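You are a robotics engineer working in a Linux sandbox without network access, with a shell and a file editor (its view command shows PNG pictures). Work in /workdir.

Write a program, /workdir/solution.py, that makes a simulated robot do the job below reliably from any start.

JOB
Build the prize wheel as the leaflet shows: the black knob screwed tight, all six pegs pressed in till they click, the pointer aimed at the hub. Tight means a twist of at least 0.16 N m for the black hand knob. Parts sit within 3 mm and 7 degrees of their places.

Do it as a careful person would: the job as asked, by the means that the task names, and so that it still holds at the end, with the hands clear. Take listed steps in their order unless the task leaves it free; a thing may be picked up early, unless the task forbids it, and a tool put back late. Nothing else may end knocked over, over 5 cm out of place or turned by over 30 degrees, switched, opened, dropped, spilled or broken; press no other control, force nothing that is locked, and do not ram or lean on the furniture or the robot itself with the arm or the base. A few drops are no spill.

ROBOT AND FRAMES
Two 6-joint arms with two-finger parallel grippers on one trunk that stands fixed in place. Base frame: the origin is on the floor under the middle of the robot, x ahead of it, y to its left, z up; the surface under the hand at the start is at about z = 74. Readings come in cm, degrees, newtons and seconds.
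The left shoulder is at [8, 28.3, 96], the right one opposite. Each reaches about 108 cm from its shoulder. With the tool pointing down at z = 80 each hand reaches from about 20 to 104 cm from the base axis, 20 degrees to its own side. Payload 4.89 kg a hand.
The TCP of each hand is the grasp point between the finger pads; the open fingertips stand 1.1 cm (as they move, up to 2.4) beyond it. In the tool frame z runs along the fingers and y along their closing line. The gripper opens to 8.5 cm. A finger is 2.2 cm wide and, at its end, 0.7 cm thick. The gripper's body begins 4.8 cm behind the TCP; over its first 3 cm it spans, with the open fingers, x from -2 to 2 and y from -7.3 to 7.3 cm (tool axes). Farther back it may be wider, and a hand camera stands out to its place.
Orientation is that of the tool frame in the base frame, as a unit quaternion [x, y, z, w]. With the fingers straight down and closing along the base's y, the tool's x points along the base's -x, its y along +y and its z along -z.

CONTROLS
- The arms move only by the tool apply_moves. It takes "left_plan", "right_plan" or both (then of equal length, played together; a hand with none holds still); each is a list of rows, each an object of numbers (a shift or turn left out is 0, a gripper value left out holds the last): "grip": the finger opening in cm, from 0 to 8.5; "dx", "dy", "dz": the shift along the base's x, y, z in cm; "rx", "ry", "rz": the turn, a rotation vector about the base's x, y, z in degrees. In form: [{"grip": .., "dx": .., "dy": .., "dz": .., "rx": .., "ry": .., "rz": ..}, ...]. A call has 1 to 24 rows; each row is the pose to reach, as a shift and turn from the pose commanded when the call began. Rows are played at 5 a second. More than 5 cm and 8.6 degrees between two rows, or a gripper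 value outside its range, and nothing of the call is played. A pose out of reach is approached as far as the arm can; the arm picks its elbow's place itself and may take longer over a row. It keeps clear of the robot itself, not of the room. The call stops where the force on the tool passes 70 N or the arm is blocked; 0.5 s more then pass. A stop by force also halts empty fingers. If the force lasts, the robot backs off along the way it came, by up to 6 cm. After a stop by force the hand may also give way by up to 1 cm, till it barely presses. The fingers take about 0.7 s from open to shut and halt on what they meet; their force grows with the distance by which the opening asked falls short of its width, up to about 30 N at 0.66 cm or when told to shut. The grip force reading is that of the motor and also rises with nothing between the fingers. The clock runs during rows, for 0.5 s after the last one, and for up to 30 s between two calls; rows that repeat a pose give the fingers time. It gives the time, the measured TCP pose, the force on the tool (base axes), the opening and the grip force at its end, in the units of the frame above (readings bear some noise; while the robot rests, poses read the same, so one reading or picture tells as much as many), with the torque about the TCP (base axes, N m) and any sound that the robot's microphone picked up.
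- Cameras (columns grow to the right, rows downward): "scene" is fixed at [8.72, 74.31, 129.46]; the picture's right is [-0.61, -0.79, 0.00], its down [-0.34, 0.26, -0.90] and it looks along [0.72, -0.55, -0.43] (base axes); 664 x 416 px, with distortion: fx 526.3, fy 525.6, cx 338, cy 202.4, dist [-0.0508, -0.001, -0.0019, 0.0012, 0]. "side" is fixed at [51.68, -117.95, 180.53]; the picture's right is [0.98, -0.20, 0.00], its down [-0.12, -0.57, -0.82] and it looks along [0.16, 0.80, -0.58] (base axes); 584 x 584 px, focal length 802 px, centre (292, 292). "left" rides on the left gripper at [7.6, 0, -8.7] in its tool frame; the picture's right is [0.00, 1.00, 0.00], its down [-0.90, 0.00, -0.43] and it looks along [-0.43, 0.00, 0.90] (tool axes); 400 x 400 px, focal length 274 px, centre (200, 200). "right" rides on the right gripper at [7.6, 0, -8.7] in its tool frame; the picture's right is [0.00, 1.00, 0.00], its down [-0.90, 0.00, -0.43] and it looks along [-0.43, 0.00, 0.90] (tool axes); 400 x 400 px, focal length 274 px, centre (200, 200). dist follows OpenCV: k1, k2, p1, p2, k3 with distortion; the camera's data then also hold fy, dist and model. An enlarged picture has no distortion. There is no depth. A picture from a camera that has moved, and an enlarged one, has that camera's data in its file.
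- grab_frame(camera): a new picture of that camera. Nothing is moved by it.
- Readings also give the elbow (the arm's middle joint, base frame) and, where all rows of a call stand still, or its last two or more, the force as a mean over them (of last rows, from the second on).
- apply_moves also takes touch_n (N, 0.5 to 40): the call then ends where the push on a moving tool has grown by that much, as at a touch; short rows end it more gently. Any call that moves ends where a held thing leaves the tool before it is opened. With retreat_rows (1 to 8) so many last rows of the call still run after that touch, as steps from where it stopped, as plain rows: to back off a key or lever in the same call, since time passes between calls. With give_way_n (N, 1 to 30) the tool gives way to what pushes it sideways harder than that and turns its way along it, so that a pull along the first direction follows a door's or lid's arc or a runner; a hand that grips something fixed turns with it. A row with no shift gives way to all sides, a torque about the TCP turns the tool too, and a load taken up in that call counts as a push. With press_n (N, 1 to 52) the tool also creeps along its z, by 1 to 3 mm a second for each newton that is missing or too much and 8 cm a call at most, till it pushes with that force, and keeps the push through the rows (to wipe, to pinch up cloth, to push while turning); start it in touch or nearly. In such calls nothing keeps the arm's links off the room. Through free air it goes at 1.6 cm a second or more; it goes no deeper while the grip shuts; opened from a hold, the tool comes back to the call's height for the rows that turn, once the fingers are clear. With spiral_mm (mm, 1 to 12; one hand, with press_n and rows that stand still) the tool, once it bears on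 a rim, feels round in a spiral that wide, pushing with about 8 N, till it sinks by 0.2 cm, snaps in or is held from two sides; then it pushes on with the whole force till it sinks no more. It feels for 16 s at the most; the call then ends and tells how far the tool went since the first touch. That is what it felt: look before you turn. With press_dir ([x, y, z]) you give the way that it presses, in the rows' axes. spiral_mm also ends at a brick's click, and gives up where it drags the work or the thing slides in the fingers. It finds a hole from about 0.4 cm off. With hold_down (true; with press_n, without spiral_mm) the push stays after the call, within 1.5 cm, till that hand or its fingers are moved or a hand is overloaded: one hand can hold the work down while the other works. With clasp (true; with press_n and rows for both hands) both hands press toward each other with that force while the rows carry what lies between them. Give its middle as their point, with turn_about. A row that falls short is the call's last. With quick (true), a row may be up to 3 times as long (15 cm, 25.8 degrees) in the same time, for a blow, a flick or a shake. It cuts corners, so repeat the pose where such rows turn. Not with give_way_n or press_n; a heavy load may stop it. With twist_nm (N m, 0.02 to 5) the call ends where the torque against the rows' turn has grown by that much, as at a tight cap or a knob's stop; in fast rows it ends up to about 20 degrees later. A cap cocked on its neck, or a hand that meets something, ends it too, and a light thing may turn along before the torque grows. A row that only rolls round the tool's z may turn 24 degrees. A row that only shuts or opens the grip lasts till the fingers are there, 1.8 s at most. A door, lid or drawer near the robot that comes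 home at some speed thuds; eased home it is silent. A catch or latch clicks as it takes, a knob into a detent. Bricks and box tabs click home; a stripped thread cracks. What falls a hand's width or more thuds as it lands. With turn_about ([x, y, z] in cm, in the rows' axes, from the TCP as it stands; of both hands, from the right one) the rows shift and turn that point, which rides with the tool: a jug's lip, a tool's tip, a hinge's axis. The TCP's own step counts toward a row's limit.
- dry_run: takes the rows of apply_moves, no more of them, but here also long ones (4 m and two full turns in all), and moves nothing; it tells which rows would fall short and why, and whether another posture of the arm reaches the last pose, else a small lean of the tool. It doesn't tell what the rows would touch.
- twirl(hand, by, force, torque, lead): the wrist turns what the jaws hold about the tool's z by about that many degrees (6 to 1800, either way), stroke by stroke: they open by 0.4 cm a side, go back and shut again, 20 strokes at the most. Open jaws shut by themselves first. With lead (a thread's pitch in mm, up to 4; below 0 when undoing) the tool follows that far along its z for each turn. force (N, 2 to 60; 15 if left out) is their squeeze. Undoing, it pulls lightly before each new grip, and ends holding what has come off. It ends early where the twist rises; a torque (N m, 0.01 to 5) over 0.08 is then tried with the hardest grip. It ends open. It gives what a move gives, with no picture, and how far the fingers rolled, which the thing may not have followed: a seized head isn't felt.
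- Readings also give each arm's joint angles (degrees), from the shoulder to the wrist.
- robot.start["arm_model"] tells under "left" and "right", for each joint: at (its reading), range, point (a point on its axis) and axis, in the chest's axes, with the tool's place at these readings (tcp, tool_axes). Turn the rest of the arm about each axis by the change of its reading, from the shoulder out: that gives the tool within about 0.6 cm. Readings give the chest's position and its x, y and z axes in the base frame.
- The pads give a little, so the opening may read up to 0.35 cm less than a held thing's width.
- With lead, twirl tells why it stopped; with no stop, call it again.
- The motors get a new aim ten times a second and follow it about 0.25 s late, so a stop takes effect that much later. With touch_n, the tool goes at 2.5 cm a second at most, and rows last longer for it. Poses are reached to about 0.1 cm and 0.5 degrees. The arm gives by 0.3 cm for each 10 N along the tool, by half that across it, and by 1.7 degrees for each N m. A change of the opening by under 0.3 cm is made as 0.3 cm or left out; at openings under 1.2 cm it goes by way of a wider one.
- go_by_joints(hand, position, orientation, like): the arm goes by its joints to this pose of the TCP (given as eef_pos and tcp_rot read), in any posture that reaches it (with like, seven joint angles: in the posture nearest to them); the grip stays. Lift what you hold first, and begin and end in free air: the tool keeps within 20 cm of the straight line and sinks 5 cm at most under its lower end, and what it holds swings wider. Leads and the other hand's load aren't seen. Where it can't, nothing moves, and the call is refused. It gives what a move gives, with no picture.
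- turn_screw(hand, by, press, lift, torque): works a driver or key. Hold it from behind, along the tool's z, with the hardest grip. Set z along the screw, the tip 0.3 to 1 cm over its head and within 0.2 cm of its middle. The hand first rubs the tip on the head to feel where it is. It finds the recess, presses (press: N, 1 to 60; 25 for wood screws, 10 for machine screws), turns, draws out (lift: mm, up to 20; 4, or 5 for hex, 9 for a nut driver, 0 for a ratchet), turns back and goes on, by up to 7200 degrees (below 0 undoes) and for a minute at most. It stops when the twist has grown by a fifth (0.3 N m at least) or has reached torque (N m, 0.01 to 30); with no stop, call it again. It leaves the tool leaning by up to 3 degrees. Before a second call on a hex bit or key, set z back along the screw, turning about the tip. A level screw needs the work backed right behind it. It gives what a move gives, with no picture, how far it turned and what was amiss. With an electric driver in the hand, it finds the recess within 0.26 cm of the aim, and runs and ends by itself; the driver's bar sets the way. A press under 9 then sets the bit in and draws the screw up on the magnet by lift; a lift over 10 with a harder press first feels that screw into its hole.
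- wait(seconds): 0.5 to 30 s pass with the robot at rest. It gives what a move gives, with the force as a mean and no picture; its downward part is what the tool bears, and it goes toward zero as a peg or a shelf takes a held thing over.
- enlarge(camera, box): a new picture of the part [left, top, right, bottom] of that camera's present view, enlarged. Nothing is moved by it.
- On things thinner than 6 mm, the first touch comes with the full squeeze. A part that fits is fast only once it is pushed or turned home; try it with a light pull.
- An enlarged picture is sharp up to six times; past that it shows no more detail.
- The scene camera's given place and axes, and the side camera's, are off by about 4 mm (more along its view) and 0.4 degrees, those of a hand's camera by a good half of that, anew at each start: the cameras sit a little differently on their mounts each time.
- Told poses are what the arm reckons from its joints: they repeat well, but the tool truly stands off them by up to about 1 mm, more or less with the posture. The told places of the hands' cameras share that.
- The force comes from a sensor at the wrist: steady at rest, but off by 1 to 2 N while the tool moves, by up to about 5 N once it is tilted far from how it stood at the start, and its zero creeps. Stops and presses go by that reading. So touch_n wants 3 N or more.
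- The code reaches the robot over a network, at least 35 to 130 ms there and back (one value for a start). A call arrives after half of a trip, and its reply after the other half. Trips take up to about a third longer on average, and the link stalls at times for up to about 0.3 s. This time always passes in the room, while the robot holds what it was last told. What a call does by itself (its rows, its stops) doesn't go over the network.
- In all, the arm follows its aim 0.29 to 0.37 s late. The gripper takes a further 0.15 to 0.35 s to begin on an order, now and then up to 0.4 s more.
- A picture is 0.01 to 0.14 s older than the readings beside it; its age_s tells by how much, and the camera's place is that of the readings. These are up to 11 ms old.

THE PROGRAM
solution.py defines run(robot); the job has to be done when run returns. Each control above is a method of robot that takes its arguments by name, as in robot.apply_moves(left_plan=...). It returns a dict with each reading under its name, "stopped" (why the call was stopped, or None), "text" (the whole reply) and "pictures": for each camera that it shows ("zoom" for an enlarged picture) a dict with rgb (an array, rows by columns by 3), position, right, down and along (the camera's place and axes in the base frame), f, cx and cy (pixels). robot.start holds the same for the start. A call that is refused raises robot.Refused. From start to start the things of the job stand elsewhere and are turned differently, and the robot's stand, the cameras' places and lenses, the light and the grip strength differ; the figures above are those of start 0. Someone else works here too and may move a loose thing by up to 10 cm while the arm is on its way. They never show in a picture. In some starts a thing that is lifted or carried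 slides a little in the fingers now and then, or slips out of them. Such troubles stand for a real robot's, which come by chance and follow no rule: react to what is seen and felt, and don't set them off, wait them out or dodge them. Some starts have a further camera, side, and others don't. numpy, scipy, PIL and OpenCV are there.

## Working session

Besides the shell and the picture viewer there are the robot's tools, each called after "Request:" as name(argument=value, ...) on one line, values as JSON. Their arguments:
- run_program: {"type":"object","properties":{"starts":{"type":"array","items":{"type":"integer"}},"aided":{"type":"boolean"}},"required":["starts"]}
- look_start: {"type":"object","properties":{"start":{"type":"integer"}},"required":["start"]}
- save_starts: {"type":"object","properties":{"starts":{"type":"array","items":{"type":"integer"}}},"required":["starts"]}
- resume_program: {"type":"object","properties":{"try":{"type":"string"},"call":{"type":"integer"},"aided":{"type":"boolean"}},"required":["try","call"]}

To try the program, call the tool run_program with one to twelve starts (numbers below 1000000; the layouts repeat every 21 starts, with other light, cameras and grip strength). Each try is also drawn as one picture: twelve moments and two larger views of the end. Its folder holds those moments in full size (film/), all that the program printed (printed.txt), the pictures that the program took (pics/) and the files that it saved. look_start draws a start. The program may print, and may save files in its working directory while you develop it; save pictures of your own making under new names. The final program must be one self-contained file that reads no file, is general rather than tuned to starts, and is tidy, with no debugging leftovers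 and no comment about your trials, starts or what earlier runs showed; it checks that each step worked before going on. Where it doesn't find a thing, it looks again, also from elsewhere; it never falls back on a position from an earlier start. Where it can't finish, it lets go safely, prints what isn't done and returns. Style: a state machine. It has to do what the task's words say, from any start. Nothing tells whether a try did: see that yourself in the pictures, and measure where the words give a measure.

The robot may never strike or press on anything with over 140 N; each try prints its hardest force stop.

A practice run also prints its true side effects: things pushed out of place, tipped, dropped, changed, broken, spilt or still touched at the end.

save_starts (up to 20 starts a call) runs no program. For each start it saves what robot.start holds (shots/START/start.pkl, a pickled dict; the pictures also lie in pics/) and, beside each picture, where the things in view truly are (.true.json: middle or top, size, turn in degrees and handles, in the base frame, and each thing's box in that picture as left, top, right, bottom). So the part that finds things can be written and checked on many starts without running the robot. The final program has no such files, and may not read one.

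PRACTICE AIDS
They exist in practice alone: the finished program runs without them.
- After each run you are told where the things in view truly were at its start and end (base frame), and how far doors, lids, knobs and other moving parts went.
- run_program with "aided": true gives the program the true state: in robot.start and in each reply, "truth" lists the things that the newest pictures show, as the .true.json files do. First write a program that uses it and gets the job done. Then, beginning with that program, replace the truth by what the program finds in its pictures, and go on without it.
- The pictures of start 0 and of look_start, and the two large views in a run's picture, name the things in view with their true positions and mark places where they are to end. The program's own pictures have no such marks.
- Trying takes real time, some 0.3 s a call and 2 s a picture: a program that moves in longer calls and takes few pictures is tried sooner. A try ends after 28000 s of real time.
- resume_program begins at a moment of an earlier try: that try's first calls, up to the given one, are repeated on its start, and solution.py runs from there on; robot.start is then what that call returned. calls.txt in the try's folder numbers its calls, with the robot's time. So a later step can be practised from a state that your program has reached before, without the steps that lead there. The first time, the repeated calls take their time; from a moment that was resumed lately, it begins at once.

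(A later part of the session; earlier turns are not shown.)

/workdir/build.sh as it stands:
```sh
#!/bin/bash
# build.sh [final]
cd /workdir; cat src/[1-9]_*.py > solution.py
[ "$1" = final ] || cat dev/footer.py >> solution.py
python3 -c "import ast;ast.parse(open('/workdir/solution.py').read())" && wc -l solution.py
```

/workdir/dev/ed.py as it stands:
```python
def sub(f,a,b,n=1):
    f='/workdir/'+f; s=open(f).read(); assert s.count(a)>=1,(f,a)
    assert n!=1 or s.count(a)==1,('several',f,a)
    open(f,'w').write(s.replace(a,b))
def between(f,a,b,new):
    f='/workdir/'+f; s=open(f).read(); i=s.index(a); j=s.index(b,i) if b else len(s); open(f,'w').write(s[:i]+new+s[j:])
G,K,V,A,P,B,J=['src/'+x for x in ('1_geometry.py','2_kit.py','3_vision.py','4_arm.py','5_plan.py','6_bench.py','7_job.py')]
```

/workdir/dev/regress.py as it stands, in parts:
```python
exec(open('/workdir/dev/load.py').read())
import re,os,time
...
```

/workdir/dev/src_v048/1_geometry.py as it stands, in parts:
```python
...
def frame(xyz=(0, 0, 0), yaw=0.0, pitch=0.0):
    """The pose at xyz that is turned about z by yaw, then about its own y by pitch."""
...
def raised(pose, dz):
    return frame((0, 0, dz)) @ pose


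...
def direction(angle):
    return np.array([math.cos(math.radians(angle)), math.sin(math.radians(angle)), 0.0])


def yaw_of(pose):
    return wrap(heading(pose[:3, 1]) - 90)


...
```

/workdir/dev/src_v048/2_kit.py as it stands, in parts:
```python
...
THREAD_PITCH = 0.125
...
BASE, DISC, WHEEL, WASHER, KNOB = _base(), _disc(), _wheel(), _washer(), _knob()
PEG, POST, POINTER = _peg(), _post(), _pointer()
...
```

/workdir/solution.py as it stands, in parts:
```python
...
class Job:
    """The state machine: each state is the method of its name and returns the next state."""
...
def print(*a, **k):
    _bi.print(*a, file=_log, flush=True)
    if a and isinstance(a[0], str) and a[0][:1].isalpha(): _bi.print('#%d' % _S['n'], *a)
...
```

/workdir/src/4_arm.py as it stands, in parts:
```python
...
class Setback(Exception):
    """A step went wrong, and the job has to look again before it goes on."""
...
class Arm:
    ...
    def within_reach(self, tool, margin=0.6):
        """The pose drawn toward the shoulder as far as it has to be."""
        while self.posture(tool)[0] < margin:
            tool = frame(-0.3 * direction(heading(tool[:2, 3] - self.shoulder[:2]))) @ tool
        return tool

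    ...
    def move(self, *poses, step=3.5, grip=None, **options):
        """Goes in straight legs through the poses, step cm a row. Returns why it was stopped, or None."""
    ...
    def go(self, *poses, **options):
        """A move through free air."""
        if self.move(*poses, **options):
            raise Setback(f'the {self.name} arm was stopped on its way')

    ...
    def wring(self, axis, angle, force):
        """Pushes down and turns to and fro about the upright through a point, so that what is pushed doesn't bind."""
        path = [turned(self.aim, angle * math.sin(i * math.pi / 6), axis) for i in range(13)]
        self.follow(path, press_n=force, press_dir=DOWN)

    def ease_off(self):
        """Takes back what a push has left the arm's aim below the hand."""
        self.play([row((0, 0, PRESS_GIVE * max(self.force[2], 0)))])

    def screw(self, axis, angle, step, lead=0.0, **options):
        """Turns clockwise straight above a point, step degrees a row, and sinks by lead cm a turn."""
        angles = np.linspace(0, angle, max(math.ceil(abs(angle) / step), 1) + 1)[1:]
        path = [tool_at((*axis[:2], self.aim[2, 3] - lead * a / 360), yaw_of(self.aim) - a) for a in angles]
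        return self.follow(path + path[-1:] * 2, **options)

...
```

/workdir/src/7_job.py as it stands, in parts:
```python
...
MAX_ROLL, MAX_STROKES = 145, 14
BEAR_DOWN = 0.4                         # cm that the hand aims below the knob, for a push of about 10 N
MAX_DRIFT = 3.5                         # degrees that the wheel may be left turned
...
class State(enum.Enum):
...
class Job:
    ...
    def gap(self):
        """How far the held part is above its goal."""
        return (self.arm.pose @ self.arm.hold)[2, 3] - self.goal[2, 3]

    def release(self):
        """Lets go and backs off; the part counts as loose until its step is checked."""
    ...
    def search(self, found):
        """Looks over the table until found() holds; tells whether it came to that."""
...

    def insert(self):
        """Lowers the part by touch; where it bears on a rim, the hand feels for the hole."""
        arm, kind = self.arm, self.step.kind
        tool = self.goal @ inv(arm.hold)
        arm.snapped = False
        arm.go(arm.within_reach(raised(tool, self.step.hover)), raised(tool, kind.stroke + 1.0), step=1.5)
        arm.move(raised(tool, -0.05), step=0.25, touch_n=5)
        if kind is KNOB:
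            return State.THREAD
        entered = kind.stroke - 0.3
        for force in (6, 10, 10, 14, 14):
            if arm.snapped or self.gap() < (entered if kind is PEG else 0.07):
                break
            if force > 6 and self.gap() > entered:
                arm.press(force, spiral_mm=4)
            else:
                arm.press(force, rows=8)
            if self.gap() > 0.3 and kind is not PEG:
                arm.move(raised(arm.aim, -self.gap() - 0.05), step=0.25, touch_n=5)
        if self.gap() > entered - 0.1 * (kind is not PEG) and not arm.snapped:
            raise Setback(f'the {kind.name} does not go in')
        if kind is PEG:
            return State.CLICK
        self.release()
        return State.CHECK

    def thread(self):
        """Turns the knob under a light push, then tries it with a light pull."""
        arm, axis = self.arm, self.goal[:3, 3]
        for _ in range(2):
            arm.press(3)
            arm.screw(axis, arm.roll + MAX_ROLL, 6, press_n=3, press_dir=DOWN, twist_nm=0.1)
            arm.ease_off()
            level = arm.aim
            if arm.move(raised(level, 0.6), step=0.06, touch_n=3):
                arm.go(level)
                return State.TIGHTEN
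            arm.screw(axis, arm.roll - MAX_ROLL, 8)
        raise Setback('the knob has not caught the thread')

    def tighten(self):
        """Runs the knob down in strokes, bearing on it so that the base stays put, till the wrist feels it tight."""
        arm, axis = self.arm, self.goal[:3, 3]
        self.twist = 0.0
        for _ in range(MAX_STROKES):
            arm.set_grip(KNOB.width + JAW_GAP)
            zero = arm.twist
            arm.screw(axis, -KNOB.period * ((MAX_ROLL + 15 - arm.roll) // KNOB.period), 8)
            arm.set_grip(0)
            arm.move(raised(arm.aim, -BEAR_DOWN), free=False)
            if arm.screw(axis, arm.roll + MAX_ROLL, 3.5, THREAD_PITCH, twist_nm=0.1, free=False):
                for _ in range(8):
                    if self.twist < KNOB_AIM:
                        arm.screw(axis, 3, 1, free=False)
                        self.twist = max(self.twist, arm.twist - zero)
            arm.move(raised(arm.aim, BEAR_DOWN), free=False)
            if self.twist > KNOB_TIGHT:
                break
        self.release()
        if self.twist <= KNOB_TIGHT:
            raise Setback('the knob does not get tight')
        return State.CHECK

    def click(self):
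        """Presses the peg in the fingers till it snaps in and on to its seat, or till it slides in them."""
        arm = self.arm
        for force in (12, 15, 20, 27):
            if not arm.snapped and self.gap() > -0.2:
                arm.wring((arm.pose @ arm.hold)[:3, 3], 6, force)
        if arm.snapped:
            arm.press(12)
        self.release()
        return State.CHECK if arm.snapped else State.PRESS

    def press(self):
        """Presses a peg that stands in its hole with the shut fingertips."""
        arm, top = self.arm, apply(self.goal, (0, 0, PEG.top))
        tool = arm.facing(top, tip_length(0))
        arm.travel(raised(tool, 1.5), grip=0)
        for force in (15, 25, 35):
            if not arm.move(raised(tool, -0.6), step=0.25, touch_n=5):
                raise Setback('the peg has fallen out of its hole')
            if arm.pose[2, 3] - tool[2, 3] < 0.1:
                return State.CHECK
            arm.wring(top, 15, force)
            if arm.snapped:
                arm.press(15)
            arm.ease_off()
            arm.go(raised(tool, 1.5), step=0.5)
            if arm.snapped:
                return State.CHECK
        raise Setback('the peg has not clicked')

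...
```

```bash
cd /workdir; cut -c1-200 runs/068_start132/log.txt
```

```text
   #1 t358 l {'free': False} [80.22 9.09 9.97 y-159.6 l-0.4] F[0.  0.4 1.2] T[-0.09, 0.02, -0.01] o4.69  
   #2 t360 l  [80.22 9.09 9.97 y-159.6 l-0.4] F[-0.2  0.6  1. ] T[-0.11, -0.02, -0.01] o4.69  
== tighten   cpu 1
   #3 t361 l {'free': False} [80.22 9.09 9.97 y-159.6 l-0.4] F[0.1 0.5 1.3] T[-0.1, 0.02, -0.01] o4.69  
   #4 t365 l  [80.16 9.30 9.94 y-1.7 l0.1] F[-0.3  0.6  1. ] T[-0.07, -0.04, 0.0] o4.69  
   #5 t370 l  [80.14 9.14 9.92 y140.5 l0.2] F[ 0.2 -0.1  0.4] T[0.01, 0.05, -0.01] o4.69  
   #6 t372 l {'free': False} [80.11 9.10 9.94 y140.5 l0.2] F[-2.7 -2.1  1.2] T[0.01, 0.01, 0.0] o3.53  
   #7 t374 l {'free': False} [80.11 9.10 9.94 y140.5 l0.3] F[-4.3 -1.1  8.3] T[-0.09, 0.22, 0.01] o3.53  
   #8 t380 l {'twist_nm': 0.1, 'free': False} [80.15 9.10 9.91 y71.0 l-0.2] F[-1.   0.3  8.1] T[0.13, 0.28, 0.05] o3.53  
   #9 t385 l {'twist_nm': 0.1, 'free': False} [80.15 9.08 9.88 y1.0 l0.1] F[-2.1 -0.1  8.6] T[0.19, 0.2, 0.04] o3.53  
   #10 t390 l {'twist_nm': 0.1, 'free': False} [80.12 9.05 9.85 y-68.6 l0.1] F[-6.6  0.2  7.3] T[0.09, -0.25, 0.04] o3.53  
   #11 t395 l {'twist_nm': 0.1, 'free': False} [80.09 9.07 9.82 y-138.2 l-0.2] F[-6.4  0.4  7.5] T[-0.25, -0.14, 0.04] o3.53  
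   #12 t397 l {'twist_nm': 0.1, 'free': False} [80.09 9.09 9.82 y-159.1 l0.0] F[-6.   0.1  7.5] T[-0.38, -0.04, 0.02] o3.53  
   #13 t398 l {'free': False} [80.16 9.14 9.81 y-159.3 l0.1] F[-2.6  0.3  0.6] T[-0.41, -0.12, -0.04] o3.53  
   #14 t400 l {'free': False} [80.16 9.12 9.81 y-159.2 l-0.1] F[0.3 0.4 0.9] T[-0.08, 0.06, -0.01] o4.69  
   #15 t404 l  [80.16 9.12 9.80 y-1.6 l-0.1] F[0.3 0.4 0.3] T[-0.06, 0.06, -0.01] o4.69  
   #16 t409 l  [80.15 9.14 9.88 y140.6 l-0.1] F[0.  0.5 0.5] T[-0.07, 0.02, 0.0] o4.69  
   #17 t411 l {'free': False} [80.17 9.16 9.90 y140.6 l-0.1] F[0.6 1.2 0.9] T[-0.03, -0.03, -0.01] o3.53  
   #18 t412 l {'free': False} [80.17 9.16 9.90 y140.6 l-0.1] F[-1.5  1.5  8.3] T[-0.02, 0.05, 0.0] o3.53  
   #19 t418 l {'twist_nm': 0.1, 'free': False} [80.19 9.17 9.87 y71.0 l-0.2] F[-1.1  1.8  8.6] T[-0.07, 0.12, 0.04] o3.53  
   #20 t422 l {'twist_nm': 0.1, 'free': False} [80.20 9.15 9.85 y1.0 l0.0] F[-1.2  1.5  8.8] T[-0.04, 0.13, 0.03] o3.53  
   #21 t427 l {'twist_nm': 0.1, 'free': False} [80.18 9.12 9.82 y-68.7 l-0.1] F[-0.9  1.5  8.4] T[-0.03, 0.16, 0.04] o3.53  
   #22 t432 l {'twist_nm': 0.1, 'free': False} [80.16 9.13 9.80 y-138.5 l-0.1] F[-1.   2.   8.9] T[-0.07, 0.11, 0.04] o3.53  
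   #23 t434 l {'twist_nm': 0.1, 'free': False} [80.16 9.13 9.79 y-159.3 l-0.1] F[-1.5  1.5  8.4] T[-0.02, 0.05, 0.03] o3.53  
   #24 t435 l {'free': False} [80.16 9.13 9.79 y-159.3 l-0.1] F[0.4 0.4 0.7] T[-0.03, 0.02, 0.03] o3.53  
   #25 t437 l {'free': False} [80.16 9.13 9.79 y-159.3 l-0.1] F[-0.1  0.3  0.6] T[-0.06, 0.0, 0.0] o4.69  
   #26 t442 l  [80.16 9.12 9.79 y-1.7 l-0.1] F[0.1 0.6 0.6] T[-0.1, 0.02, 0.01] o4.69  
   #27 t446 l  [80.16 9.12 9.78 y140.5 l0.1] F[-0.6  0.6  1.3] T[-0.1, -0.08, 0.01] o4.69  
   #28 t448 l {'free': False} [80.18 9.14 9.80 y140.5 l0.1] F[0.3 1.5 1.3] T[-0.05, -0.07, 0.01] o3.53  
   #29 t450 l {'free': False} [80.18 9.14 9.79 y140.5 l0.1] F[-1.8  1.6  8.4] T[-0.02, 0.0, 0.02] o3.53  
   #30 t455 l {'twist_nm': 0.1, 'free': False} [80.18 9.13 9.77 y71.0 l0.1] F[-0.9  1.3  8.3] T[0.01, 0.14, 0.04] o3.53  
   #31 t460 l {'twist_nm': 0.1, 'free': False} [80.20 9.11 9.75 y1.0 l0.2] F[-1.3  1.4  8.4] T[-0.03, 0.06, 0.04] o3.53  
   #32 t465 l {'twist_nm': 0.1, 'free': False} [80.19 9.11 9.72 y-68.7 l0.2] F[-1.1  1.6  7.9] T[-0.05, 0.07, 0.04] o3.53  
   #33 t469 l {'twist_nm': 0.1, 'free': False} [80.19 9.11 9.70 y-138.4 l0.1] F[-1.9  2.1  8. ] T[-0.11, 0.01, 0.05] o3.53  
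   #34 t472 l {'twist_nm': 0.1, 'free': False} [80.19 9.11 9.68 y-159.3 l0.1] F[-1.3  1.5  8.4] T[-0.03, 0.08, 0.04] o3.53  
   #35 t473 l {'free': False} [80.19 9.11 9.68 y-159.3 l0.1] F[0.5 0.4 1.2] T[-0.05, 0.01, 0.04] o3.53  
   #36 t474 l {'free': False} [80.18 9.11 9.68 y-159.3 l0.1] F[0.1 0.1 0.8] T[-0.04, 0.02, 0.01] o4.69  
   #37 t479 l  [80.18 9.12 9.70 y-1.4 l0.1] F[-0.3 -0.1  0.9] T[0.02, -0.03, 0.0] o4.69  
   #38 t484 l  [80.19 9.12 9.68 y140.5 l0.1] F[0.1 0.7 1.1] T[-0.1, 0.03, 0.0] o4.69  
   #39 t485 l {'free': False} [80.19 9.12 9.69 y140.5 l0.1] F[-0.2  0.5  1.4] T[-0.09, 0.01, 0.0] o3.53  
   #40 t486 l {'free': False} [80.18 9.12 9.69 y140.5 l0.1] F[-2.2  1.3  8.6] T[-0.07, 0.04, 0.01] o3.53  
   #41 t492 l {'twist_nm': 0.1, 'free': False} [80.20 9.12 9.67 y70.9 l0.1] F[-2.1  0.8  8.1] T[-0.01, 0.04, 0.04] o3.53  
   #42 t497 l {'twist_nm': 0.1, 'free': False} [80.20 9.11 9.64 y1.1 l0.2] F[-1.6  0.4  8.3] T[0.04, 0.06, 0.04] o3.53  
   #43 t502 l {'twist_nm': 0.1, 'free': False} [80.17 9.09 9.62 y-68.7 l0.2] F[-0.9  0.2  8.4] T[0.06, 0.17, 0.04] o3.53  
   #44 t507 l {'twist_nm': 0.1, 'free': False} [80.17 9.09 9.59 y-138.3 l0.0] F[-1.4  1.1  8.6] T[-0.09, 0.11, 0.06] o3.53  
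   #45 t509 l {'twist_nm': 0.1, 'free': False} [80.16 9.10 9.58 y-159.4 l0.1] F[-1.8  0.5  8.7] T[0.01, 0.06, 0.04] o3.53  
   #46 t510 l {'free': False} [80.17 9.10 9.59 y-159.5 l0.1] F[0.1 0.  1.3] T[-0.02, -0.01, 0.05] o3.53  
   #47 t512 l {'free': False} [80.16 9.10 9.58 y-159.5 l0.1] F[-0.1  0.   1. ] T[0.0, 0.0, 0.01] o4.69  
   #48 t516 l  [80.15 9.09 9.60 y-1.6 l0.1] F[-0.2  0.4  0.6] T[-0.05, 0.0, 0.02] o4.69  
   #49 t521 l  [80.16 9.10 9.58 y140.4 l0.1] F[-0.4  0.5  1. ] T[-0.08, -0.04, -0.01] o4.69  
   #50 t523 l {'free': False} [80.17 9.11 9.60 y140.3 l0.1] F[0.  0.7 1.8] T[-0.08, -0.02, 0.0] o3.53  
   #51 t524 l {'free': False} [80.17 9.11 9.59 y140.3 l0.1] F[-2.1  1.3  8.6] T[-0.04, 0.03, -0.01] o3.53  
   #52 t531 l {'twist_nm': 0.1, 'free': False} [80.18 9.11 9.57 y70.9 l0.1] F[-1.6  0.9  9.3] T[0.0, 0.08, 0.05] o3.53  
   #53 t536 l {'twist_nm': 0.1, 'free': False} [80.21 9.11 9.57 y1.1 l0.1] F[-0.7  1.9  8.4] T[-0.14, 0.19, 0.04] o3.53  
   #54 t540 l {'twist_nm': 0.1, 'free': False} [80.20 9.10 9.55 y-59.4 l0.1] F[0.6 0.6 1.8] T[-0.07, 0.05, -0.13] o3.53 STOP stopped in row 19 (left hand): the torque grew by the amount asked; the com
   #55 t542 l {'free': False} [80.20 9.10 9.54 y-61.8 l0.1] F[0.2 0.5 1.1] T[-0.09, 0.03, 0.18] o3.53  
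   #56 t544 l {'free': False} [80.20 9.10 9.54 y-64.8 l0.1] F[0.1 0.2 1.2] T[-0.04, 0.03, 0.22] o3.53  
   #57 t546 l {'free': False} [80.20 9.10 9.54 y-67.6 l0.1] F[0.4 0.7 1. ] T[-0.13, 0.06, 0.24] o3.53  
   #58 t548 l {'free': False} [80.20 9.10 9.54 y-70.7 l0.1] F[0.2 0.4 0.6] T[-0.08, 0.04, 0.25] o3.53  
   #59 t549 l {'free': False} [80.20 9.10 9.54 y-73.6 l0.1] F[-0.1  0.4  0.7] T[-0.08, 0.0, 0.29] o3.53  
   #60 t550 l {'free': False} [80.19 9.10 9.68 y-74.2 l0.0] F[ 0.1  0.6 -6.1] T[-0.06, 0.04, 0.0] o3.53  
   #61 t553 l {'free': False} [80.20 9.12 9.71 y-74.2 l0.1] F[-0.2  0.8  1.1] T[-0.13, -0.01, 0.01] o4.16  
   #62 t555 l  [80.20 9.11 12.79 y-74.2 l0.1] F[0.2 0.7 1.1] T[-0.09, 0.03, -0.01] o4.16  
twist 0.27999999999999997
```

```bash
cd /workdir; cat > /tmp/e3.py <<'E'
import sys; sys.path.insert(0,'/workdir/dev')
from ed import *
sub(J, '''            arm.move(raised(arm.aim, -BEAR_DOWN), free=False)
            if arm.screw(axis, arm.roll + MAX_ROLL, 3.5, THREAD_PITCH, twist_nm=0.1, free=False):
''', '''            arm.sink(BEAR_DOWN)
            if arm.screw(axis, arm.roll + MAX_ROLL, 3.5, THREAD_PITCH, twist_nm=0.1, free=False):
                arm.sink(BEAR_DOWN)     # the stop has taken the push off
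''')
sub(J, "            arm.move(raised(arm.aim, BEAR_DOWN), free=False)\n", "            arm.sink(-BEAR_DOWN)\n")
sub(J, "for a push of about 10 N", "for a push of about 8 N")
sub(A, "    def screw(self", '''    def sink(self, depth):
        """Lowers the aim of a hand that holds something fixed, so that it bears on it."""
        self.move(raised(self.aim, -depth), free=False)

    def screw(self''')
between(J, "    def insert(self):", "    def thread(self):", '''    def insert(self):
        """Lowers the part by touch; where it bears on a rim, the hand feels for the hole."""
        arm, kind = self.arm, self.step.kind
        tool = self.goal @ inv(arm.hold)
        arm.snapped = False
        arm.go(arm.within_reach(raised(tool, self.step.hover)), raised(tool, kind.stroke + 1.0), step=1.5)
        if kind is PEG:
            return State.CLICK
        arm.lower(tool)
        if kind is KNOB:
            return State.THREAD
        for force in (6, 10, 10, 14, 14):
            if self.gap() < 0.07:
                break
            if force > 6 and self.gap() > kind.stroke - 0.3:
                arm.press(force, spiral_mm=4)
            else:
                arm.press(force, rows=8)
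            if self.gap() > 0.3:
                arm.lower(raised(arm.aim, -self.gap()))
        if self.gap() > kind.stroke - 0.4:
            raise Setback(f'the {kind.name} does not go in')
        self.release()
        return State.CHECK

''')
between(J, "    def click(self):", "    def press(self):", '''    def click(self):
        """Presses the peg in till it snaps, or till it slides in the fingers. One that stays high is tried a little aside."""
        arm = self.arm
        for ahead, aside in PEG_PROBES:
            tool = frame(ahead * direction(yaw_of(arm.aim)) + aside * direction(yaw_of(arm.aim) + 90)) @ self.goal @ inv(arm.hold)
            arm.go(raised(tool, PEG.stroke + 0.4), step=0.5)
            arm.lower(tool)
            arm.wring(6, 12)
            if arm.snapped or self.gap() < PEG_ENTERED:
                break
            arm.ease_off()
            arm.go(raised(arm.aim, PEG.stroke + 0.4 - self.gap()), step=0.5)
        else:
            raise Setback('the peg does not go in')
        for force in (15, 20, 27):
            if not arm.snapped and self.gap() > -0.2:
                arm.wring(6, force)
        if arm.snapped:
            arm.press(12)
        self.release()
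        return State.CHECK if arm.snapped else State.PRESS

''')
E
grep -n "wring\|step=0.25, touch_n" src/*.py | cut -c1-170; cat /tmp/u.py
```

```text
src/4_arm.py:184:    def wring(self, axis, angle, force):
src/7_job.py:334:            arm.move(raised(tool, -0.3), step=0.25, touch_n=4)
src/7_job.py:404:        arm.move(raised(tool, -0.05), step=0.25, touch_n=5)
src/7_job.py:416:                arm.move(raised(arm.aim, -self.gap() - 0.05), step=0.25, touch_n=5)
src/7_job.py:466:                arm.wring((arm.pose @ arm.hold)[:3, 3], 6, force)
src/7_job.py:478:            if not arm.move(raised(tool, -0.6), step=0.25, touch_n=5):
src/7_job.py:482:            arm.wring(top, 15, force)
import ast,collections,re
s=open('/workdir/solution.py').read(); t=ast.parse(s)
used=collections.Counter()
for n in ast.walk(t):
    if isinstance(n,ast.Name) and isinstance(n.ctx,ast.Load): used[n.id]+=1
    if isinstance(n,ast.Attribute) and isinstance(n.ctx,ast.Load): used[n.attr]+=1
for n in ast.walk(t):
    if isinstance(n,(ast.FunctionDef,ast.ClassDef)) and not used[n.name]: print('def',n.name)
    if isinstance(n,ast.Name) and isinstance(n.ctx,ast.Store) and not used[n.id] and n.id!='_': print('name',n.id,n.lineno)
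    if isinstance(n,ast.Attribute) and isinstance(n.ctx,ast.Store) and not used[n.attr]: print('attr',n.attr)
    if isinstance(n,ast.alias) and not used[n.asname or n.name]: print('import',n.name)
    if isinstance(n,ast.FunctionDef):
        loads={m.id for m in ast.walk(n) if isinstance(m,ast.Name) and isinstance(m.ctx,ast.Load)}
        for a in n.args.args:
            if a.arg not in loads and a.arg!='self': print('arg',n.name,a.arg)
        for m in ast.walk(n):
            if isinstance(m,ast.Name) and isinstance(m.ctx,ast.Store) and m.id not in loads and m.id!='_': print('local',n.name,m.id)
for i,l in enumerate(s.split('\n'),1):
    if len(l)>125: print(i,len(l),l.strip())
```

```bash
cd /workdir; python3 - <<'E'
import re,glob
n=0
for f in glob.glob('runs/*/log.txt'):
    for m in re.finditer(r'== insert (\w+).*?(?=\n== )',open(f).read(),re.S):
        if m.group(1)!='peg' and 'snap' in m.group(0): n+=1; print(f,m.group(1))
print('snaps outside pegs',n)
s=open('/tmp/e3.py').read()
i=s.index("between(J, \"    def click"); s=s[:i]+'''between(J, "    def click(self):", "    def press(self):", \'\'\'    def click(self):
        """Presses the peg in till it snaps, or slides in the fingers. One that stays high on the rim is tried a bit aside."""
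        arm = self.arm
        for aside in PEG_PROBES:
            tool = self.goal @ inv(arm.hold) @ frame((*aside, 0))
            pin = (tool @ arm.hold)[:3, 3]
            arm.go(raised(tool, PEG.stroke + 1.0), step=0.5)
            arm.lower(tool)
            arm.wring(pin, 6, 12)
            if arm.snapped or self.gap() < PEG_ENTERED:
                break
            arm.ease_off()
        else:
            raise Setback('the peg does not go in')
        for force in (15, 20, 27):
            if not arm.snapped and self.gap() > -0.2:
                arm.wring(pin, 6, force)
        if arm.snapped:
            arm.press(12)
        self.release()
        return State.CHECK if arm.snapped else State.PRESS

\'\'\')
sub(A, "    def press(self", \'\'\'    def lower(self, tool):
        """Goes gently down to a pose, or till the hand touches."""
        self.move(raised(tool, -0.05), step=0.25, touch_n=5)

    def press(self\'\'\')
sub(J, "MAX_DRIFT =", \'\'\'PEG_PROBES = ((0, 0), (0.2, 0), (-0.2, 0), (0, 0.2), (0, -0.2), (0.4, 0), (-0.4, 0))     # in the tool frame
PEG_ENTERED = 0.42                      # a pressed peg that is nearer to its seat than this is in the hole
MAX_DRIFT =\'\'\')
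'''
open('/tmp/e3.py','w').write(s)
E
python3 /tmp/e3.py; cat > dev/bias.py <<'E'

_aim2 = Job.aim
_rng = np.random.default_rng()
def aim(self):
    r = _aim2(self)
    if self.step.kind is PEG and r is State.INSERT and not self.setbacks:
        a = _rng.choice([0, 180, 0, 180, 90, 270, 45, 225]) + _rng.normal() * 15; d = _rng.uniform(0.13, 0.33)
        print('      BIAS %.2f at %.0f' % (d, a))
        self.goal = frame(d * direction(yaw_of(self.arm.aim) + a)) @ self.goal
    return r
Job.aim = aim
E
./build.sh; python3 /tmp/u.py | head; cat dev/bias.py >> solution.py
```

```text
snaps outside pegs 0
1996 solution.py
local fit colour
def survey
def calibrate
def choose
def pull
def find
def plan
def drag
def pick
def set_down
```

Request:
run_program(starts=[141,142,143,144,145,146,147,148])

```text
start 141: the program ran to its end; ended at 1062 s after 495 calls; force stops 0; side effects: none; picture: runs/069_start141/film.png
truly, at the start (base frame, cm): walnut wheel base middle [81.4, 5.9, 77.6], turned -94.0 degrees; white bearing disc middle [65.0, 37.0, 74.4], turned -177.0 degrees; rainbow wheel middle [81.2, 31.9, 75.4], turned 98.0 degrees; thick brass washer middle [88.5, -21.5, 76.3], turned -90.0 degrees; square pointer post middle [88.5, -11.3, 77.3], turned -90.0 degrees; red pointer middle [88.7, -16.4, 76.6], turned 4.0 degrees; white wheel peg middle [71.2, -13.4, 76.2], turned -90.0 degrees; white wheel peg middle [75.8, -13.4, 76.2], turned -90.0 degrees; white wheel peg middle [71.2, -18.0, 76.2], turned -90.0 degrees; white wheel peg middle [75.8, -18.0, 76.2], turned -90.0 degrees; white wheel peg middle [71.2, -22.6, 76.2], turned -90.0 degrees; white wheel peg middle [75.8, -22.6, 76.2], turned -90.0 degrees; black hand knob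 middle [65.7, 9.2, 75.3], turned -167.0 degrees
truly, at the end (base frame, cm): walnut wheel base middle [81.4, 5.9, 77.6], turned -95.0 degrees; white bearing disc middle [81.6, 7.7, 76.4], turned 147.0 degrees; rainbow wheel middle [81.6, 7.7, 78.2], turned -97.0 degrees; thick brass washer middle [81.6, 7.7, 79.8], turned -127.0 degrees; square pointer post middle [80.5, -3.4, 77.2], turned -5.0 degrees; red pointer middle [80.5, -3.0, 79.1], turned -95.0 degrees; white wheel peg middle [87.5, 3.3, 78.4], turned -82.0 degrees; white wheel peg middle [88.4, 10.6, 78.4], turned -67.0 degrees; white wheel peg middle [82.5, 15.1, 78.4], turned -66.0 degrees; white wheel peg middle [80.7, 0.4, 78.4], turned -83.0 degrees; white wheel peg middle [74.8, 4.9, 78.4], turned -67.0 degrees; white wheel peg middle [75.7, 12.2, 78.4], turned -82.0 degrees; black hand knob middle [81.6, 7.8, 81.5], turned -147.0 degrees
#433 click: the peg does not go in
#493 the prize wheel is built: the knob bore 0.27 N m, 6 pegs were heard to click

start 142: the program ran to its end; ended at 1096 s after 510 calls; force stops 0; side effects: none; picture: runs/069_start142/film.png
truly, at the start (base frame, cm): walnut wheel base middle [88.8, 17.6, 77.6], turned -94.0 degrees; white bearing disc middle [67.1, 29.2, 74.4], turned -144.0 degrees; rainbow wheel middle [88.9, 45.4, 75.4], turned 171.0 degrees; thick brass washer middle [87.9, -11.2, 76.3], turned 6.0 degrees; square pointer post middle [88.5, -1.3, 77.3], turned -90.0 degrees; red pointer middle [88.1, -6.5, 76.6], turned 0.0 degrees; white wheel peg middle [71.2, -3.4, 76.2], turned -90.0 degrees; white wheel peg middle [75.8, -3.4, 76.2], turned -90.0 degrees; white wheel peg middle [71.2, -8.0, 76.2], turned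 -90.0 degrees; white wheel peg middle [75.8, -8.0, 76.2], turned -90.0 degrees; white wheel peg middle [71.2, -12.6, 76.2], turned -90.0 degrees; white wheel peg middle [75.8, -12.6, 76.2], turned -90.0 degrees; black hand knob middle [73.8, 20.9, 75.3], turned 32.0 degrees; gold ball finial middle [68.5, 67.0, 75.1], turned -90.0 degrees
truly, at the end (base frame, cm): walnut wheel base middle [88.8, 17.6, 77.6], turned -95.0 degrees; white bearing disc middle [88.9, 19.4, 76.4], turned -147.0 degrees; rainbow wheel middle [88.9, 19.5, 78.2], turned -95.0 degrees; thick brass washer middle [88.9, 19.5, 79.8], turned 71.0 degrees; square pointer post middle [88.0, 8.3, 77.2], turned 175.0 degrees; red pointer middle [88.1, 8.6, 79.1], turned -95.0 degrees; white wheel peg middle [95.6, 22.6, 78.4], turned -62.0 degrees; white wheel peg middle [82.8, 23.7, 78.4], turned -50.0 degrees; white wheel peg middle [82.2, 16.3, 78.4], turned -66.0 degrees; white wheel peg middle [89.5, 26.9, 78.5], turned -64.0 degrees; white wheel peg middle [95.0, 15.3, 78.4], turned -62.0 degrees; white wheel peg middle [88.3, 12.1, 78.5], turned -67.0 degrees; black hand knob middle [88.9, 19.5, 81.5], turned 32.0 degrees; gold ball finial middle [68.5, 67.0, 75.1], turned -90.0 degrees; gold ball finial middle [68.5, 72.5, 75.1], turned -90.0 degrees
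#289 aim: the peg slipped out of the fingers
#489 insert: the pointer does not go in
#508 the prize wheel is built: the knob bore 0.28 N m, 6 pegs were heard to click

start 143: the program ran to its end; ended at 2342 s after 1121 calls; force stops 0; side effects: none; picture: runs/069_start143/film.png
truly, at the start (base frame, cm): walnut wheel base middle [90.2, 10.2, 77.6], turned -73.0 degrees; white bearing disc middle [71.2, 22.1, 74.4], turned -177.0 degrees; rainbow wheel middle [88.5, 38.4, 75.4], turned -23.0 degrees; thick brass washer middle [93.5, -21.5, 76.3], turned -90.0 degrees; square pointer post middle [93.5, -11.3, 77.3], turned -90.0 degrees; red pointer middle [93.1, -16.5, 76.6], turned 0.0 degrees; white wheel peg middle [76.2, -13.4, 76.2], turned -90.0 degrees; white wheel peg middle [80.8, -13.4, 76.2], turned -90.0 degrees; white wheel peg middle [76.2, -18.0, 76.2], turned -90.0 degrees; white wheel peg middle [80.8, -18.0, 76.2], turned -90.0 degrees; white wheel peg middle [76.2, -22.6, 76.2], turned -90.0 degrees; white wheel peg middle [80.8, -22.6, 76.2], turned -90.0 degrees; black hand knob middle [69.2, -6.0, 75.3], turned 26.0 degrees
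truly, at the end (base frame, cm): walnut wheel base middle [90.1, 10.1, 77.6], turned -75.0 degrees; white bearing disc middle [89.6, 11.9, 76.4], turned 167.0 degrees; rainbow wheel middle [89.6, 11.9, 78.2], turned -78.0 degrees; thick brass washer middle [89.6, 11.9, 79.8], turned -122.0 degrees; square pointer post middle [93.5, -11.3, 77.3], turned -90.0 degrees; red pointer middle [93.1, -16.5, 76.6], turned 0.0 degrees; white wheel peg middle [104.6, -3.8, 74.6], turned -91.0 degrees; white wheel peg middle [91.1, 4.7, 78.4], turned -95.0 degrees; white wheel peg middle [95.1, 16.9, 78.4], turned -71.0 degrees; white wheel peg middle [84.1, 7.0, 78.4], turned -77.0 degrees; white wheel peg middle [96.6, 9.6, 78.4], turned -63.0 degrees; white wheel peg middle [88.1, 19.2, 78.4], turned -47.0 degrees; black hand knob middle [89.6, 12.0, 81.5], turned 51.0 degrees; gold ball finial middle [73.5, 57.0, 75.1], turned -90.0 degrees; gold ball finial middle [73.5, 62.5, 75.1], turned -90.0 degrees; candy chalkboard middle [73.5, 71.3, 78.4], turned -90.0 degrees
#270 press: the peg has fallen out of its hole
#287 drag: the peg was hemmed in
#307 drag: the peg was hemmed in
#336 pick: the fingers did not get hold of the peg
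#587 find: the peg is nowhere to be seen
#769 find: the peg is nowhere to be seen
#920 find: the peg is nowhere to be seen
#1102 find: the peg is nowhere to be seen
#1117 drag: the peg was hemmed in
#1119 not done: peg, post, pointer

start 144: the program ran to its end; ended at 919 s after 467 calls; force stops 0; side effects: none; picture: runs/069_start144/film.png
truly, at the start (base frame, cm): walnut wheel base middle [86.0, 13.9, 77.6], turned -5.0 degrees; white bearing disc middle [70.1, 30.7, 74.4], turned -58.0 degrees; rainbow wheel middle [87.8, 41.1, 75.4], turned -113.0 degrees; thick brass washer middle [88.5, -11.5, 76.3], turned -90.0 degrees; square pointer post middle [88.5, -1.3, 77.3], turned -90.0 degrees; red pointer middle [88.1, -6.5, 76.6], turned 0.0 degrees; white wheel peg middle [71.2, -3.4, 76.2], turned -90.0 degrees; white wheel peg middle [75.8, -3.4, 76.2], turned -90.0 degrees; white wheel peg middle [71.2, -8.0, 76.2], turned -90.0 degrees; white wheel peg middle [75.8, -8.0, 76.2], turned -90.0 degrees; white wheel peg middle [71.2, -12.6, 76.2], turned -90.0 degrees; white wheel peg middle [75.8, -12.6, 76.2], turned -90.0 degrees; black hand knob middle [65.6, 7.1, 75.3], turned -10.0 degrees; gold ball finial middle [68.5, 67.0, 75.1], turned -90.0 degrees
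truly, at the end (base frame, cm): walnut wheel base middle [86.0, 13.9, 77.6], turned -6.0 degrees; white bearing disc middle [84.2, 14.1, 76.4], turned -63.0 degrees; rainbow wheel middle [84.2, 14.1, 78.2], turned -6.0 degrees; thick brass washer middle [84.2, 14.1, 79.8], turned -126.0 degrees; square pointer post middle [95.3, 12.9, 77.2], turned -96.0 degrees; red pointer middle [94.9, 12.9, 79.1], turned -6.0 degrees; white wheel peg middle [91.5, 13.3, 78.4], turned -66.0 degrees; white wheel peg middle [88.5, 20.0, 78.4], turned -66.0 degrees; white wheel peg middle [76.8, 14.8, 78.4], turned -67.0 degrees; white wheel peg middle [81.2, 20.8, 78.4], turned -65.0 degrees; white wheel peg middle [87.2, 7.3, 78.4], turned -66.0 degrees; white wheel peg middle [79.8, 8.1, 78.4], turned -67.0 degrees; black hand knob middle [84.1, 14.1, 81.5], turned -60.0 degrees; gold ball finial middle [68.5, 67.0, 75.1], turned -90.0 degrees; gold ball finial middle [68.5, 72.5, 75.1], turned -90.0 degrees
#114 pick: the knob is not where it was
#465 the prize wheel is built: the knob bore 0.27 N m, 6 pegs were heard to click

start 145: the program ran to its end; ended at 1173 s after 558 calls; force stops 0; side effects: none; picture: runs/069_start145/film.png
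truly, at the start (base frame, cm): walnut wheel base middle [83.6, 8.2, 77.6], turned -92.0 degrees; white bearing disc middle [66.3, 15.8, 74.4], turned -151.0 degrees; rainbow wheel middle [79.4, 40.1, 75.4], turned 140.0 degrees; thick brass washer middle [83.5, -21.5, 76.3], turned -90.0 degrees; square pointer post middle [83.5, -11.3, 77.3], turned -90.0 degrees; red pointer middle [83.9, -16.4, 76.6], turned 4.0 degrees; white wheel peg middle [66.2, -13.4, 76.2], turned -90.0 degrees; white wheel peg middle [70.8, -13.4, 76.2], turned -90.0 degrees; white wheel peg middle [66.2, -18.0, 76.2], turned -90.0 degrees; white wheel peg middle [70.8, -18.0, 76.2], turned -90.0 degrees; white wheel peg middle [66.2, -22.6, 76.2], turned -90.0 degrees; white wheel peg middle [70.8, -22.6, 76.2], turned -90.0 degrees; black hand knob middle [66.1, 5.1, 75.3], turned -16.0 degrees
truly, at the end (base frame, cm): walnut wheel base middle [83.7, 8.2, 77.6], turned -92.0 degrees; white bearing disc middle [83.8, 10.1, 76.4], turned -155.0 degrees; rainbow wheel middle [83.8, 10.1, 78.2], turned -92.0 degrees; thick brass washer middle [83.8, 10.1, 79.8], turned -122.0 degrees; square pointer post middle [83.3, -1.1, 77.2], turned -2.0 degrees; red pointer middle [83.3, -0.7, 79.1], turned -93.0 degrees; white wheel peg middle [83.5, 2.7, 78.4], turned -91.0 degrees; white wheel peg middle [84.0, 17.5, 78.4], turned -64.0 degrees; white wheel peg middle [90.3, 13.6, 78.4], turned -61.0 degrees; white wheel peg middle [90.0, 6.2, 78.5], turned -92.0 degrees; white wheel peg middle [77.5, 14.0, 78.4], turned -61.0 degrees; white wheel peg middle [77.2, 6.6, 78.5], turned -91.0 degrees; black hand knob middle [83.7, 10.1, 81.5], turned -34.0 degrees; gold ball finial middle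 [63.5, 57.0, 75.1], turned -90.0 degrees; gold ball finial middle [63.5, 62.5, 75.1], turned -90.0 degrees; candy chalkboard middle [63.5, 71.3, 78.4], turned -90.0 degrees
#266 click: the peg does not go in
#394 click: the peg does not go in
#456 click: the peg does not go in
#556 the prize wheel is built: the knob bore 0.26 N m, 6 pegs were heard to click

start 146: the program ran to its end; ended at 1085 s after 517 calls; force stops 0; side effects: none; picture: runs/069_start146/film.png
truly, at the start (base frame, cm): walnut wheel base middle [84.3, 5.2, 77.6], turned -92.0 degrees; white bearing disc middle [66.3, 11.5, 74.4], turned 89.0 degrees; rainbow wheel middle [80.1, 31.4, 75.4], turned -162.0 degrees; thick brass washer middle [88.5, -21.5, 76.3], turned -90.0 degrees; square pointer post middle [88.5, -11.3, 77.3], turned -90.0 degrees; red pointer middle [88.7, -16.9, 76.6], turned 2.0 degrees; white wheel peg middle [71.2, -13.4, 76.2], turned -90.0 degrees; white wheel peg middle [75.8, -13.4, 76.2], turned -90.0 degrees; white wheel peg middle [71.2, -18.0, 76.2], turned -90.0 degrees; white wheel peg middle [75.8, -18.0, 76.2], turned -90.0 degrees; white wheel peg middle [71.2, -22.6, 76.2], turned -90.0 degrees; white wheel peg middle [75.8, -22.6, 76.2], turned -90.0 degrees; black hand knob middle [66.6, -5.5, 75.3], turned -110.0 degrees
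truly, at the end (base frame, cm): walnut wheel base middle [84.3, 5.1, 77.6], turned -92.0 degrees; white bearing disc middle [84.4, 7.0, 76.4], turned 86.0 degrees; rainbow wheel middle [84.3, 7.0, 78.2], turned -92.0 degrees; thick brass washer middle [84.3, 7.0, 79.8], turned -118.0 degrees; square pointer post middle [84.0, -4.2, 77.2], turned -2.0 degrees; red pointer middle [84.0, -3.8, 79.1], turned -91.0 degrees; white wheel peg middle [90.8, 10.5, 78.4], turned -77.0 degrees; white wheel peg middle [90.6, 3.1, 78.4], turned -78.0 degrees; white wheel peg middle [84.5, 14.3, 78.5], turned -42.0 degrees; white wheel peg middle [84.1, -0.4, 78.4], turned -75.0 degrees; white wheel peg middle [78.0, 10.9, 78.4], turned -74.0 degrees; white wheel peg middle [77.8, 3.5, 78.4], turned -62.0 degrees; black hand knob middle [84.3, 7.0, 81.5], turned -84.0 degrees; gold ball finial middle [68.5, 57.0, 75.1], turned -90.0 degrees; gold ball finial middle [68.5, 62.5, 75.1], turned -90.0 degrees; candy chalkboard middle [68.5, 71.3, 78.4], turned -90.0 degrees
#364 click: the peg does not go in
#515 the prize wheel is built: the knob bore 0.27 N m, 6 pegs were heard to click

start 147: the program ran to its end; ended at 1012 s after 479 calls; force stops 0; side effects: none; picture: runs/069_start147/film.png
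truly, at the start (base frame, cm): walnut wheel base middle [86.4, 18.4, 77.6], turned -108.0 degrees; white bearing disc middle [66.5, 35.2, 74.4], turned 145.0 degrees; rainbow wheel middle [85.4, 54.4, 75.4], turned 4.0 degrees; thick brass washer middle [88.5, -11.5, 76.3], turned -90.0 degrees; square pointer post middle [88.5, -1.3, 77.3], turned -90.0 degrees; red pointer middle [88.1, -6.5, 76.6], turned 0.0 degrees; white wheel peg middle [71.2, -3.4, 76.2], turned -90.0 degrees; white wheel peg middle [75.8, -3.4, 76.2], turned -90.0 degrees; white wheel peg middle [71.2, -8.0, 76.2], turned -90.0 degrees; white wheel peg middle [75.8, -8.0, 76.2], turned -90.0 degrees; white wheel peg middle [71.2, -12.6, 76.2], turned -90.0 degrees; white wheel peg middle [75.8, -12.6, 76.2], turned -90.0 degrees; black hand knob middle [68.5, 12.1, 75.3], turned -141.0 degrees
truly, at the end (base frame, cm): walnut wheel base middle [86.4, 18.4, 77.6], turned -109.0 degrees; white bearing disc middle [87.0, 20.2, 76.4], turned 140.0 degrees; rainbow wheel middle [87.1, 20.2, 78.2], turned -111.0 degrees; thick brass washer middle [87.1, 20.2, 79.8], turned -36.0 degrees; square pointer post middle [83.3, 9.6, 77.2], turned -19.0 degrees; red pointer middle [83.4, 10.0, 79.1], turned -109.0 degrees; white wheel peg middle [89.7, 27.1, 78.4], turned -50.0 degrees; white wheel peg middle [84.4, 13.3, 78.4], turned -82.0 degrees; white wheel peg middle [82.4, 25.9, 78.4], turned -65.0 degrees; white wheel peg middle [79.8, 19.0, 78.4], turned -68.0 degrees; white wheel peg middle [94.4, 21.4, 78.4], turned -66.0 degrees; white wheel peg middle [91.7, 14.5, 78.4], turned -69.0 degrees; black hand knob middle [87.0, 20.2, 81.5], turned -99.0 degrees; gold ball finial middle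 [68.5, 67.0, 75.1], turned -90.0 degrees; gold ball finial middle [68.5, 72.5, 75.1], turned -90.0 degrees
#251 click: the peg does not go in
#477 the prize wheel is built: the knob bore 0.26 N m, 6 pegs were heard to click

start 148: the program ran to its end; ended at 1443 s after 662 calls; force stops 0; side effects: none; picture: runs/069_start148/film.png
truly, at the start (base frame, cm): walnut wheel base middle [82.0, 11.5, 77.6], turned -93.0 degrees; white bearing disc middle [68.7, 34.3, 74.4], turned 69.0 degrees; rainbow wheel middle [90.7, 37.7, 75.4], turned -95.0 degrees; thick brass washer middle [88.5, -16.5, 76.3], turned -90.0 degrees; square pointer post middle [88.5, -6.3, 77.3], turned -90.0 degrees; red pointer middle [88.9, -12.0, 76.6], turned 3.0 degrees; white wheel peg middle [71.2, -8.4, 76.2], turned -90.0 degrees; white wheel peg middle [75.8, -8.4, 76.2], turned -90.0 degrees; white wheel peg middle [71.2, -13.0, 76.2], turned -90.0 degrees; white wheel peg middle [75.8, -13.0, 76.2], turned -90.0 degrees; white wheel peg middle [71.2, -17.6, 76.2], turned -90.0 degrees; white wheel peg middle [75.8, -17.6, 76.2], turned -90.0 degrees; black hand knob middle [60.9, 3.1, 75.3], turned -146.0 degrees
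truly, at the end (base frame, cm): walnut wheel base middle [82.0, 11.5, 77.6], turned -94.0 degrees; white bearing disc middle [82.1, 13.4, 76.4], turned 50.0 degrees; rainbow wheel middle [82.1, 13.4, 78.2], turned -93.0 degrees; thick brass washer middle [82.1, 13.4, 79.8], turned -108.0 degrees; square pointer post middle [81.4, 2.2, 77.2], turned -4.0 degrees; red pointer middle [81.4, 2.6, 79.1], turned -94.0 degrees; white wheel peg middle [81.7, 6.0, 78.4], turned -49.0 degrees; white wheel peg middle [88.7, 16.7, 78.4], turned -64.0 degrees; white wheel peg middle [75.5, 10.1, 78.5], turned 91.0 degrees; white wheel peg middle [75.9, 17.4, 78.4], turned -6.0 degrees; white wheel peg middle [88.3, 9.4, 78.5], turned -80.0 degrees; white wheel peg middle [82.5, 20.8, 78.4], turned -48.0 degrees; black hand knob middle [82.1, 13.4, 81.5], turned -146.0 degrees; gold ball finial middle [68.5, 62.0, 75.1], turned -90.0 degrees
#234 aim: the peg slipped out of the fingers
#329 click: the peg does not go in
#353 press: the peg has fallen out of its hole
#376 aim: the peg slipped out of the fingers
#538 press: the peg has fallen out of its hole
#660 the prize wheel is built: the knob bore 0.56 N m, 6 pegs were heard to click
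```

```bash
cd /workdir; cat > /tmp/pg2.py <<'E'
import re,glob,sys
for f in sorted(glob.glob('runs/%s_*/log.txt'%sys.argv[1])):
    s=open(f).read()
    for m in re.finditer(r'(?:BIAS ([\d.]+ at -?\d+)\n)?(?:[^\n]*HOLD[^\n]*\n)?== insert peg.*?(?=\n== (?:check|recover|leave))',s,re.S):
        b=m.group(0); seq=[]
        for l in b.split('\n'):
            if l.startswith('== press'): seq.append('PRESS')
            g=re.search(r'gap (-?[\d.]+)',l)
            if g: seq.append(g.group(1))
            p=re.search(r"'press_n': (\d+)",l)
            if p: seq.append('P'+p.group(1)+('s' if 'spiral' in l else '')+('!' if 'snap' in l else ''))
        n=re.search(r'#(\d+)',b).group(1); lean=re.search(r' l(-?[\d.]+)\]',b).group(1)
        print(f.split('/')[1][4:],'#'+n,'l'+lean,m.group(1),':',' '.join(seq))
E
python3 /tmp/pg2.py 069
```

```text
start141 #245 l0.1 0.25 at 53 : P12 0.65 P12 0.64 P12 0.64 P12 0.64 P12! P12
start141 #283 l-0.2 0.21 at -19 : P12 0.64 P12! P12
start141 #310 l0.2 0.22 at 2 : P12 0.61 P12! P12
start141 #339 l-0.3 0.22 at 28 : P12 0.63 P12 0.62 P12 0.63 P12 0.61 P12! P12
start141 #379 l-0.7 0.31 at 2 : P12 0.68 P12! P12
start141 #405 l-0.1 0.28 at 24 : P12 0.70 P12 0.66 P12 0.66 P12 0.67 P12 0.68 P12 0.62 P12 0.69
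start141 #439 l-0.1 None : P12! P12
start142 #223 l5.9 0.16 at 267 : P12 0.80 P12 0.80 P12 0.78 P12 0.81 P12! P12
start142 #261 l6.0 0.29 at 196 : P12 0.64 P12 0.65 P12 0.09 P15! P12
start142 #340 l-0.0 None : P12! P12
start142 #362 l-0.5 0.23 at 288 : P12 0.67 P12 0.66 P12 0.66 P12! P12
start142 #396 l0.2 0.28 at 183 : P12 0.64 P12 0.63 P12! P12
start142 #428 l29.7 0.17 at 162 : P12 0.79 P12 0.77 P12 0.27 P15! P12
start143 #228 l15.0 0.22 at -22 : P12 0.62 P12! P12
start143 #253 l5.8 0.32 at 182 : P12 0.55 P12 0.45 P12 0.41 P15 0.31 P20 -0.23 PRESS
start143 #368 l9.9 None : P12! P12
start143 #390 l5.7 0.24 at 305 : P12 0.56 P12 0.54 P12 0.42 P12! P12
start143 #425 l6.4 0.15 at 18 : P12 -0.01 P15! P12
start143 #451 l19.7 0.15 at 193 : P12 0.65 P12 0.64 P12! P12
start144 #244 l-0.2 0.25 at 184 : P12 0.66 P12 0.67 P12! P12
start144 #274 l-0.3 0.13 at 200 : P12! P12
start144 #296 l0.2 0.22 at 91 : P12 0.62 P12 0.63 P12 0.61 P12 0.61 P12! P12
start144 #333 l-0.1 0.22 at 53 : P12 0.67 P12 0.66 P12 0.67 P12 0.66 P12! P12
start144 #371 l-0.7 0.33 at 287 : P12 0.66 P12 0.66 P12 0.65 P12! P12
start144 #404 l0.3 0.21 at 66 : P12 0.65 P12 0.64 P12 0.65 P12 0.65 P12! P12
start145 #238 l3.2 0.29 at 176 : P12 0.62 P12 0.65 P12 0.58 P12 0.61 P12 0.57 P12 0.54 P12 0.50
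start145 #272 l3.2 None : P12 0.51 P12 0.49 P12 -0.11 P15! P12
start145 #303 l-0.3 0.17 at 90 : P12 0.58 P12! P12
start145 #328 l0.4 0.21 at 93 : P12 0.64 P12 0.64 P12 0.62 P12 0.63 P12! P12
start145 #366 l-0.2 0.24 at 61 : P12 0.62 P12 0.61 P12 0.62 P12 0.61 P12 0.61 P12 0.59 P12 0.56
start145 #400 l-0.5 None : P12 0.60 P12! P12
start145 #428 l0.2 0.32 at 152 : P12 0.63 P12 0.57 P12 0.56 P12 0.54 P12 0.49 P12 0.49 P12 0.50
start145 #462 l-0.1 None : P12 -0.02 P15! P12
start145 #488 l0.1 0.24 at 154 : P12 0.59 P12 0.57 P12! P12
start146 #253 l6.1 0.16 at -0 : P12! P12
start146 #275 l2.7 0.21 at 165 : P12 0.63 P12 0.63 P12 0.16 P15! P12
start146 #307 l-0.3 0.16 at 90 : P12 0.66 P12! P12
start146 #336 l0.1 0.31 at 24 : P12 0.64 P12 0.62 P12 0.63 P12 0.63 P12 0.63 P12 0.54 P12 0.54
start146 #370 l-0.2 None : P12! P12
start146 #394 l-0.4 0.19 at 60 : P12 0.66 P12 0.62 P12 0.64 P12 0.62 P12! P12
start146 #432 l-0.1 0.14 at 105 : P12 0.67 P12 0.66 P12 0.65 P12 0.63 P12 0.66 P12 0.65 P12! P12
start147 #223 l3.0 0.22 at 240 : P12 0.64 P12 0.64 P12 0.62 P12 0.64 P12 0.65 P12 0.65 P12 0.60
start147 #257 l3.1 None : P12! P12
start147 #279 l-0.3 0.25 at 88 : P12 0.68 P12 0.66 P12 0.65 P12 0.66 P12 0.65 P12 0.69 P12! P12
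start147 #325 l-0.2 0.27 at -1 : P12 0.66 P12! P12
start147 #350 l-0.1 0.22 at 120 : P12 0.64 P12 0.66 P12 0.63 P12 0.65 P12! P12
start147 #388 l-0.6 0.29 at 35 : P12 0.66 P12 0.67 P12 0.67 P12 0.64 P12! P12
start147 #426 l-0.3 0.17 at 236 : P12! P12
start148 #279 l0.0 None : P12! P12
start148 #301 l-0.7 0.27 at 111 : P12 0.57 P12 0.52 P12 0.48 P12 0.47 P12 0.46 P12 0.47 P12 0.43
start148 #335 l-0.5 None : P12 0.44 P12 0.45 P12 0.40 P15 0.37 P20 -0.04 P27 PRESS
start148 #420 l-0.2 None : P12! P12
start148 #441 l0.0 0.23 at 62 : P12 0.55 P12 0.50 P12 0.49 P12 0.50 P12! P12
start148 #479 l2.5 0.29 at 75 : P12 0.56 P12 0.55 P12 0.54 P12 0.54 P12! P12
start148 #521 l-60.2 0.31 at 204 : P12 0.57 P12 0.49 P12 0.39 P15 0.28 P20 -0.38 PRESS
start148 #568 l-54.8 None : P12! P12
start148 #592 l29.9 0.19 at 213 : P12! P12
```

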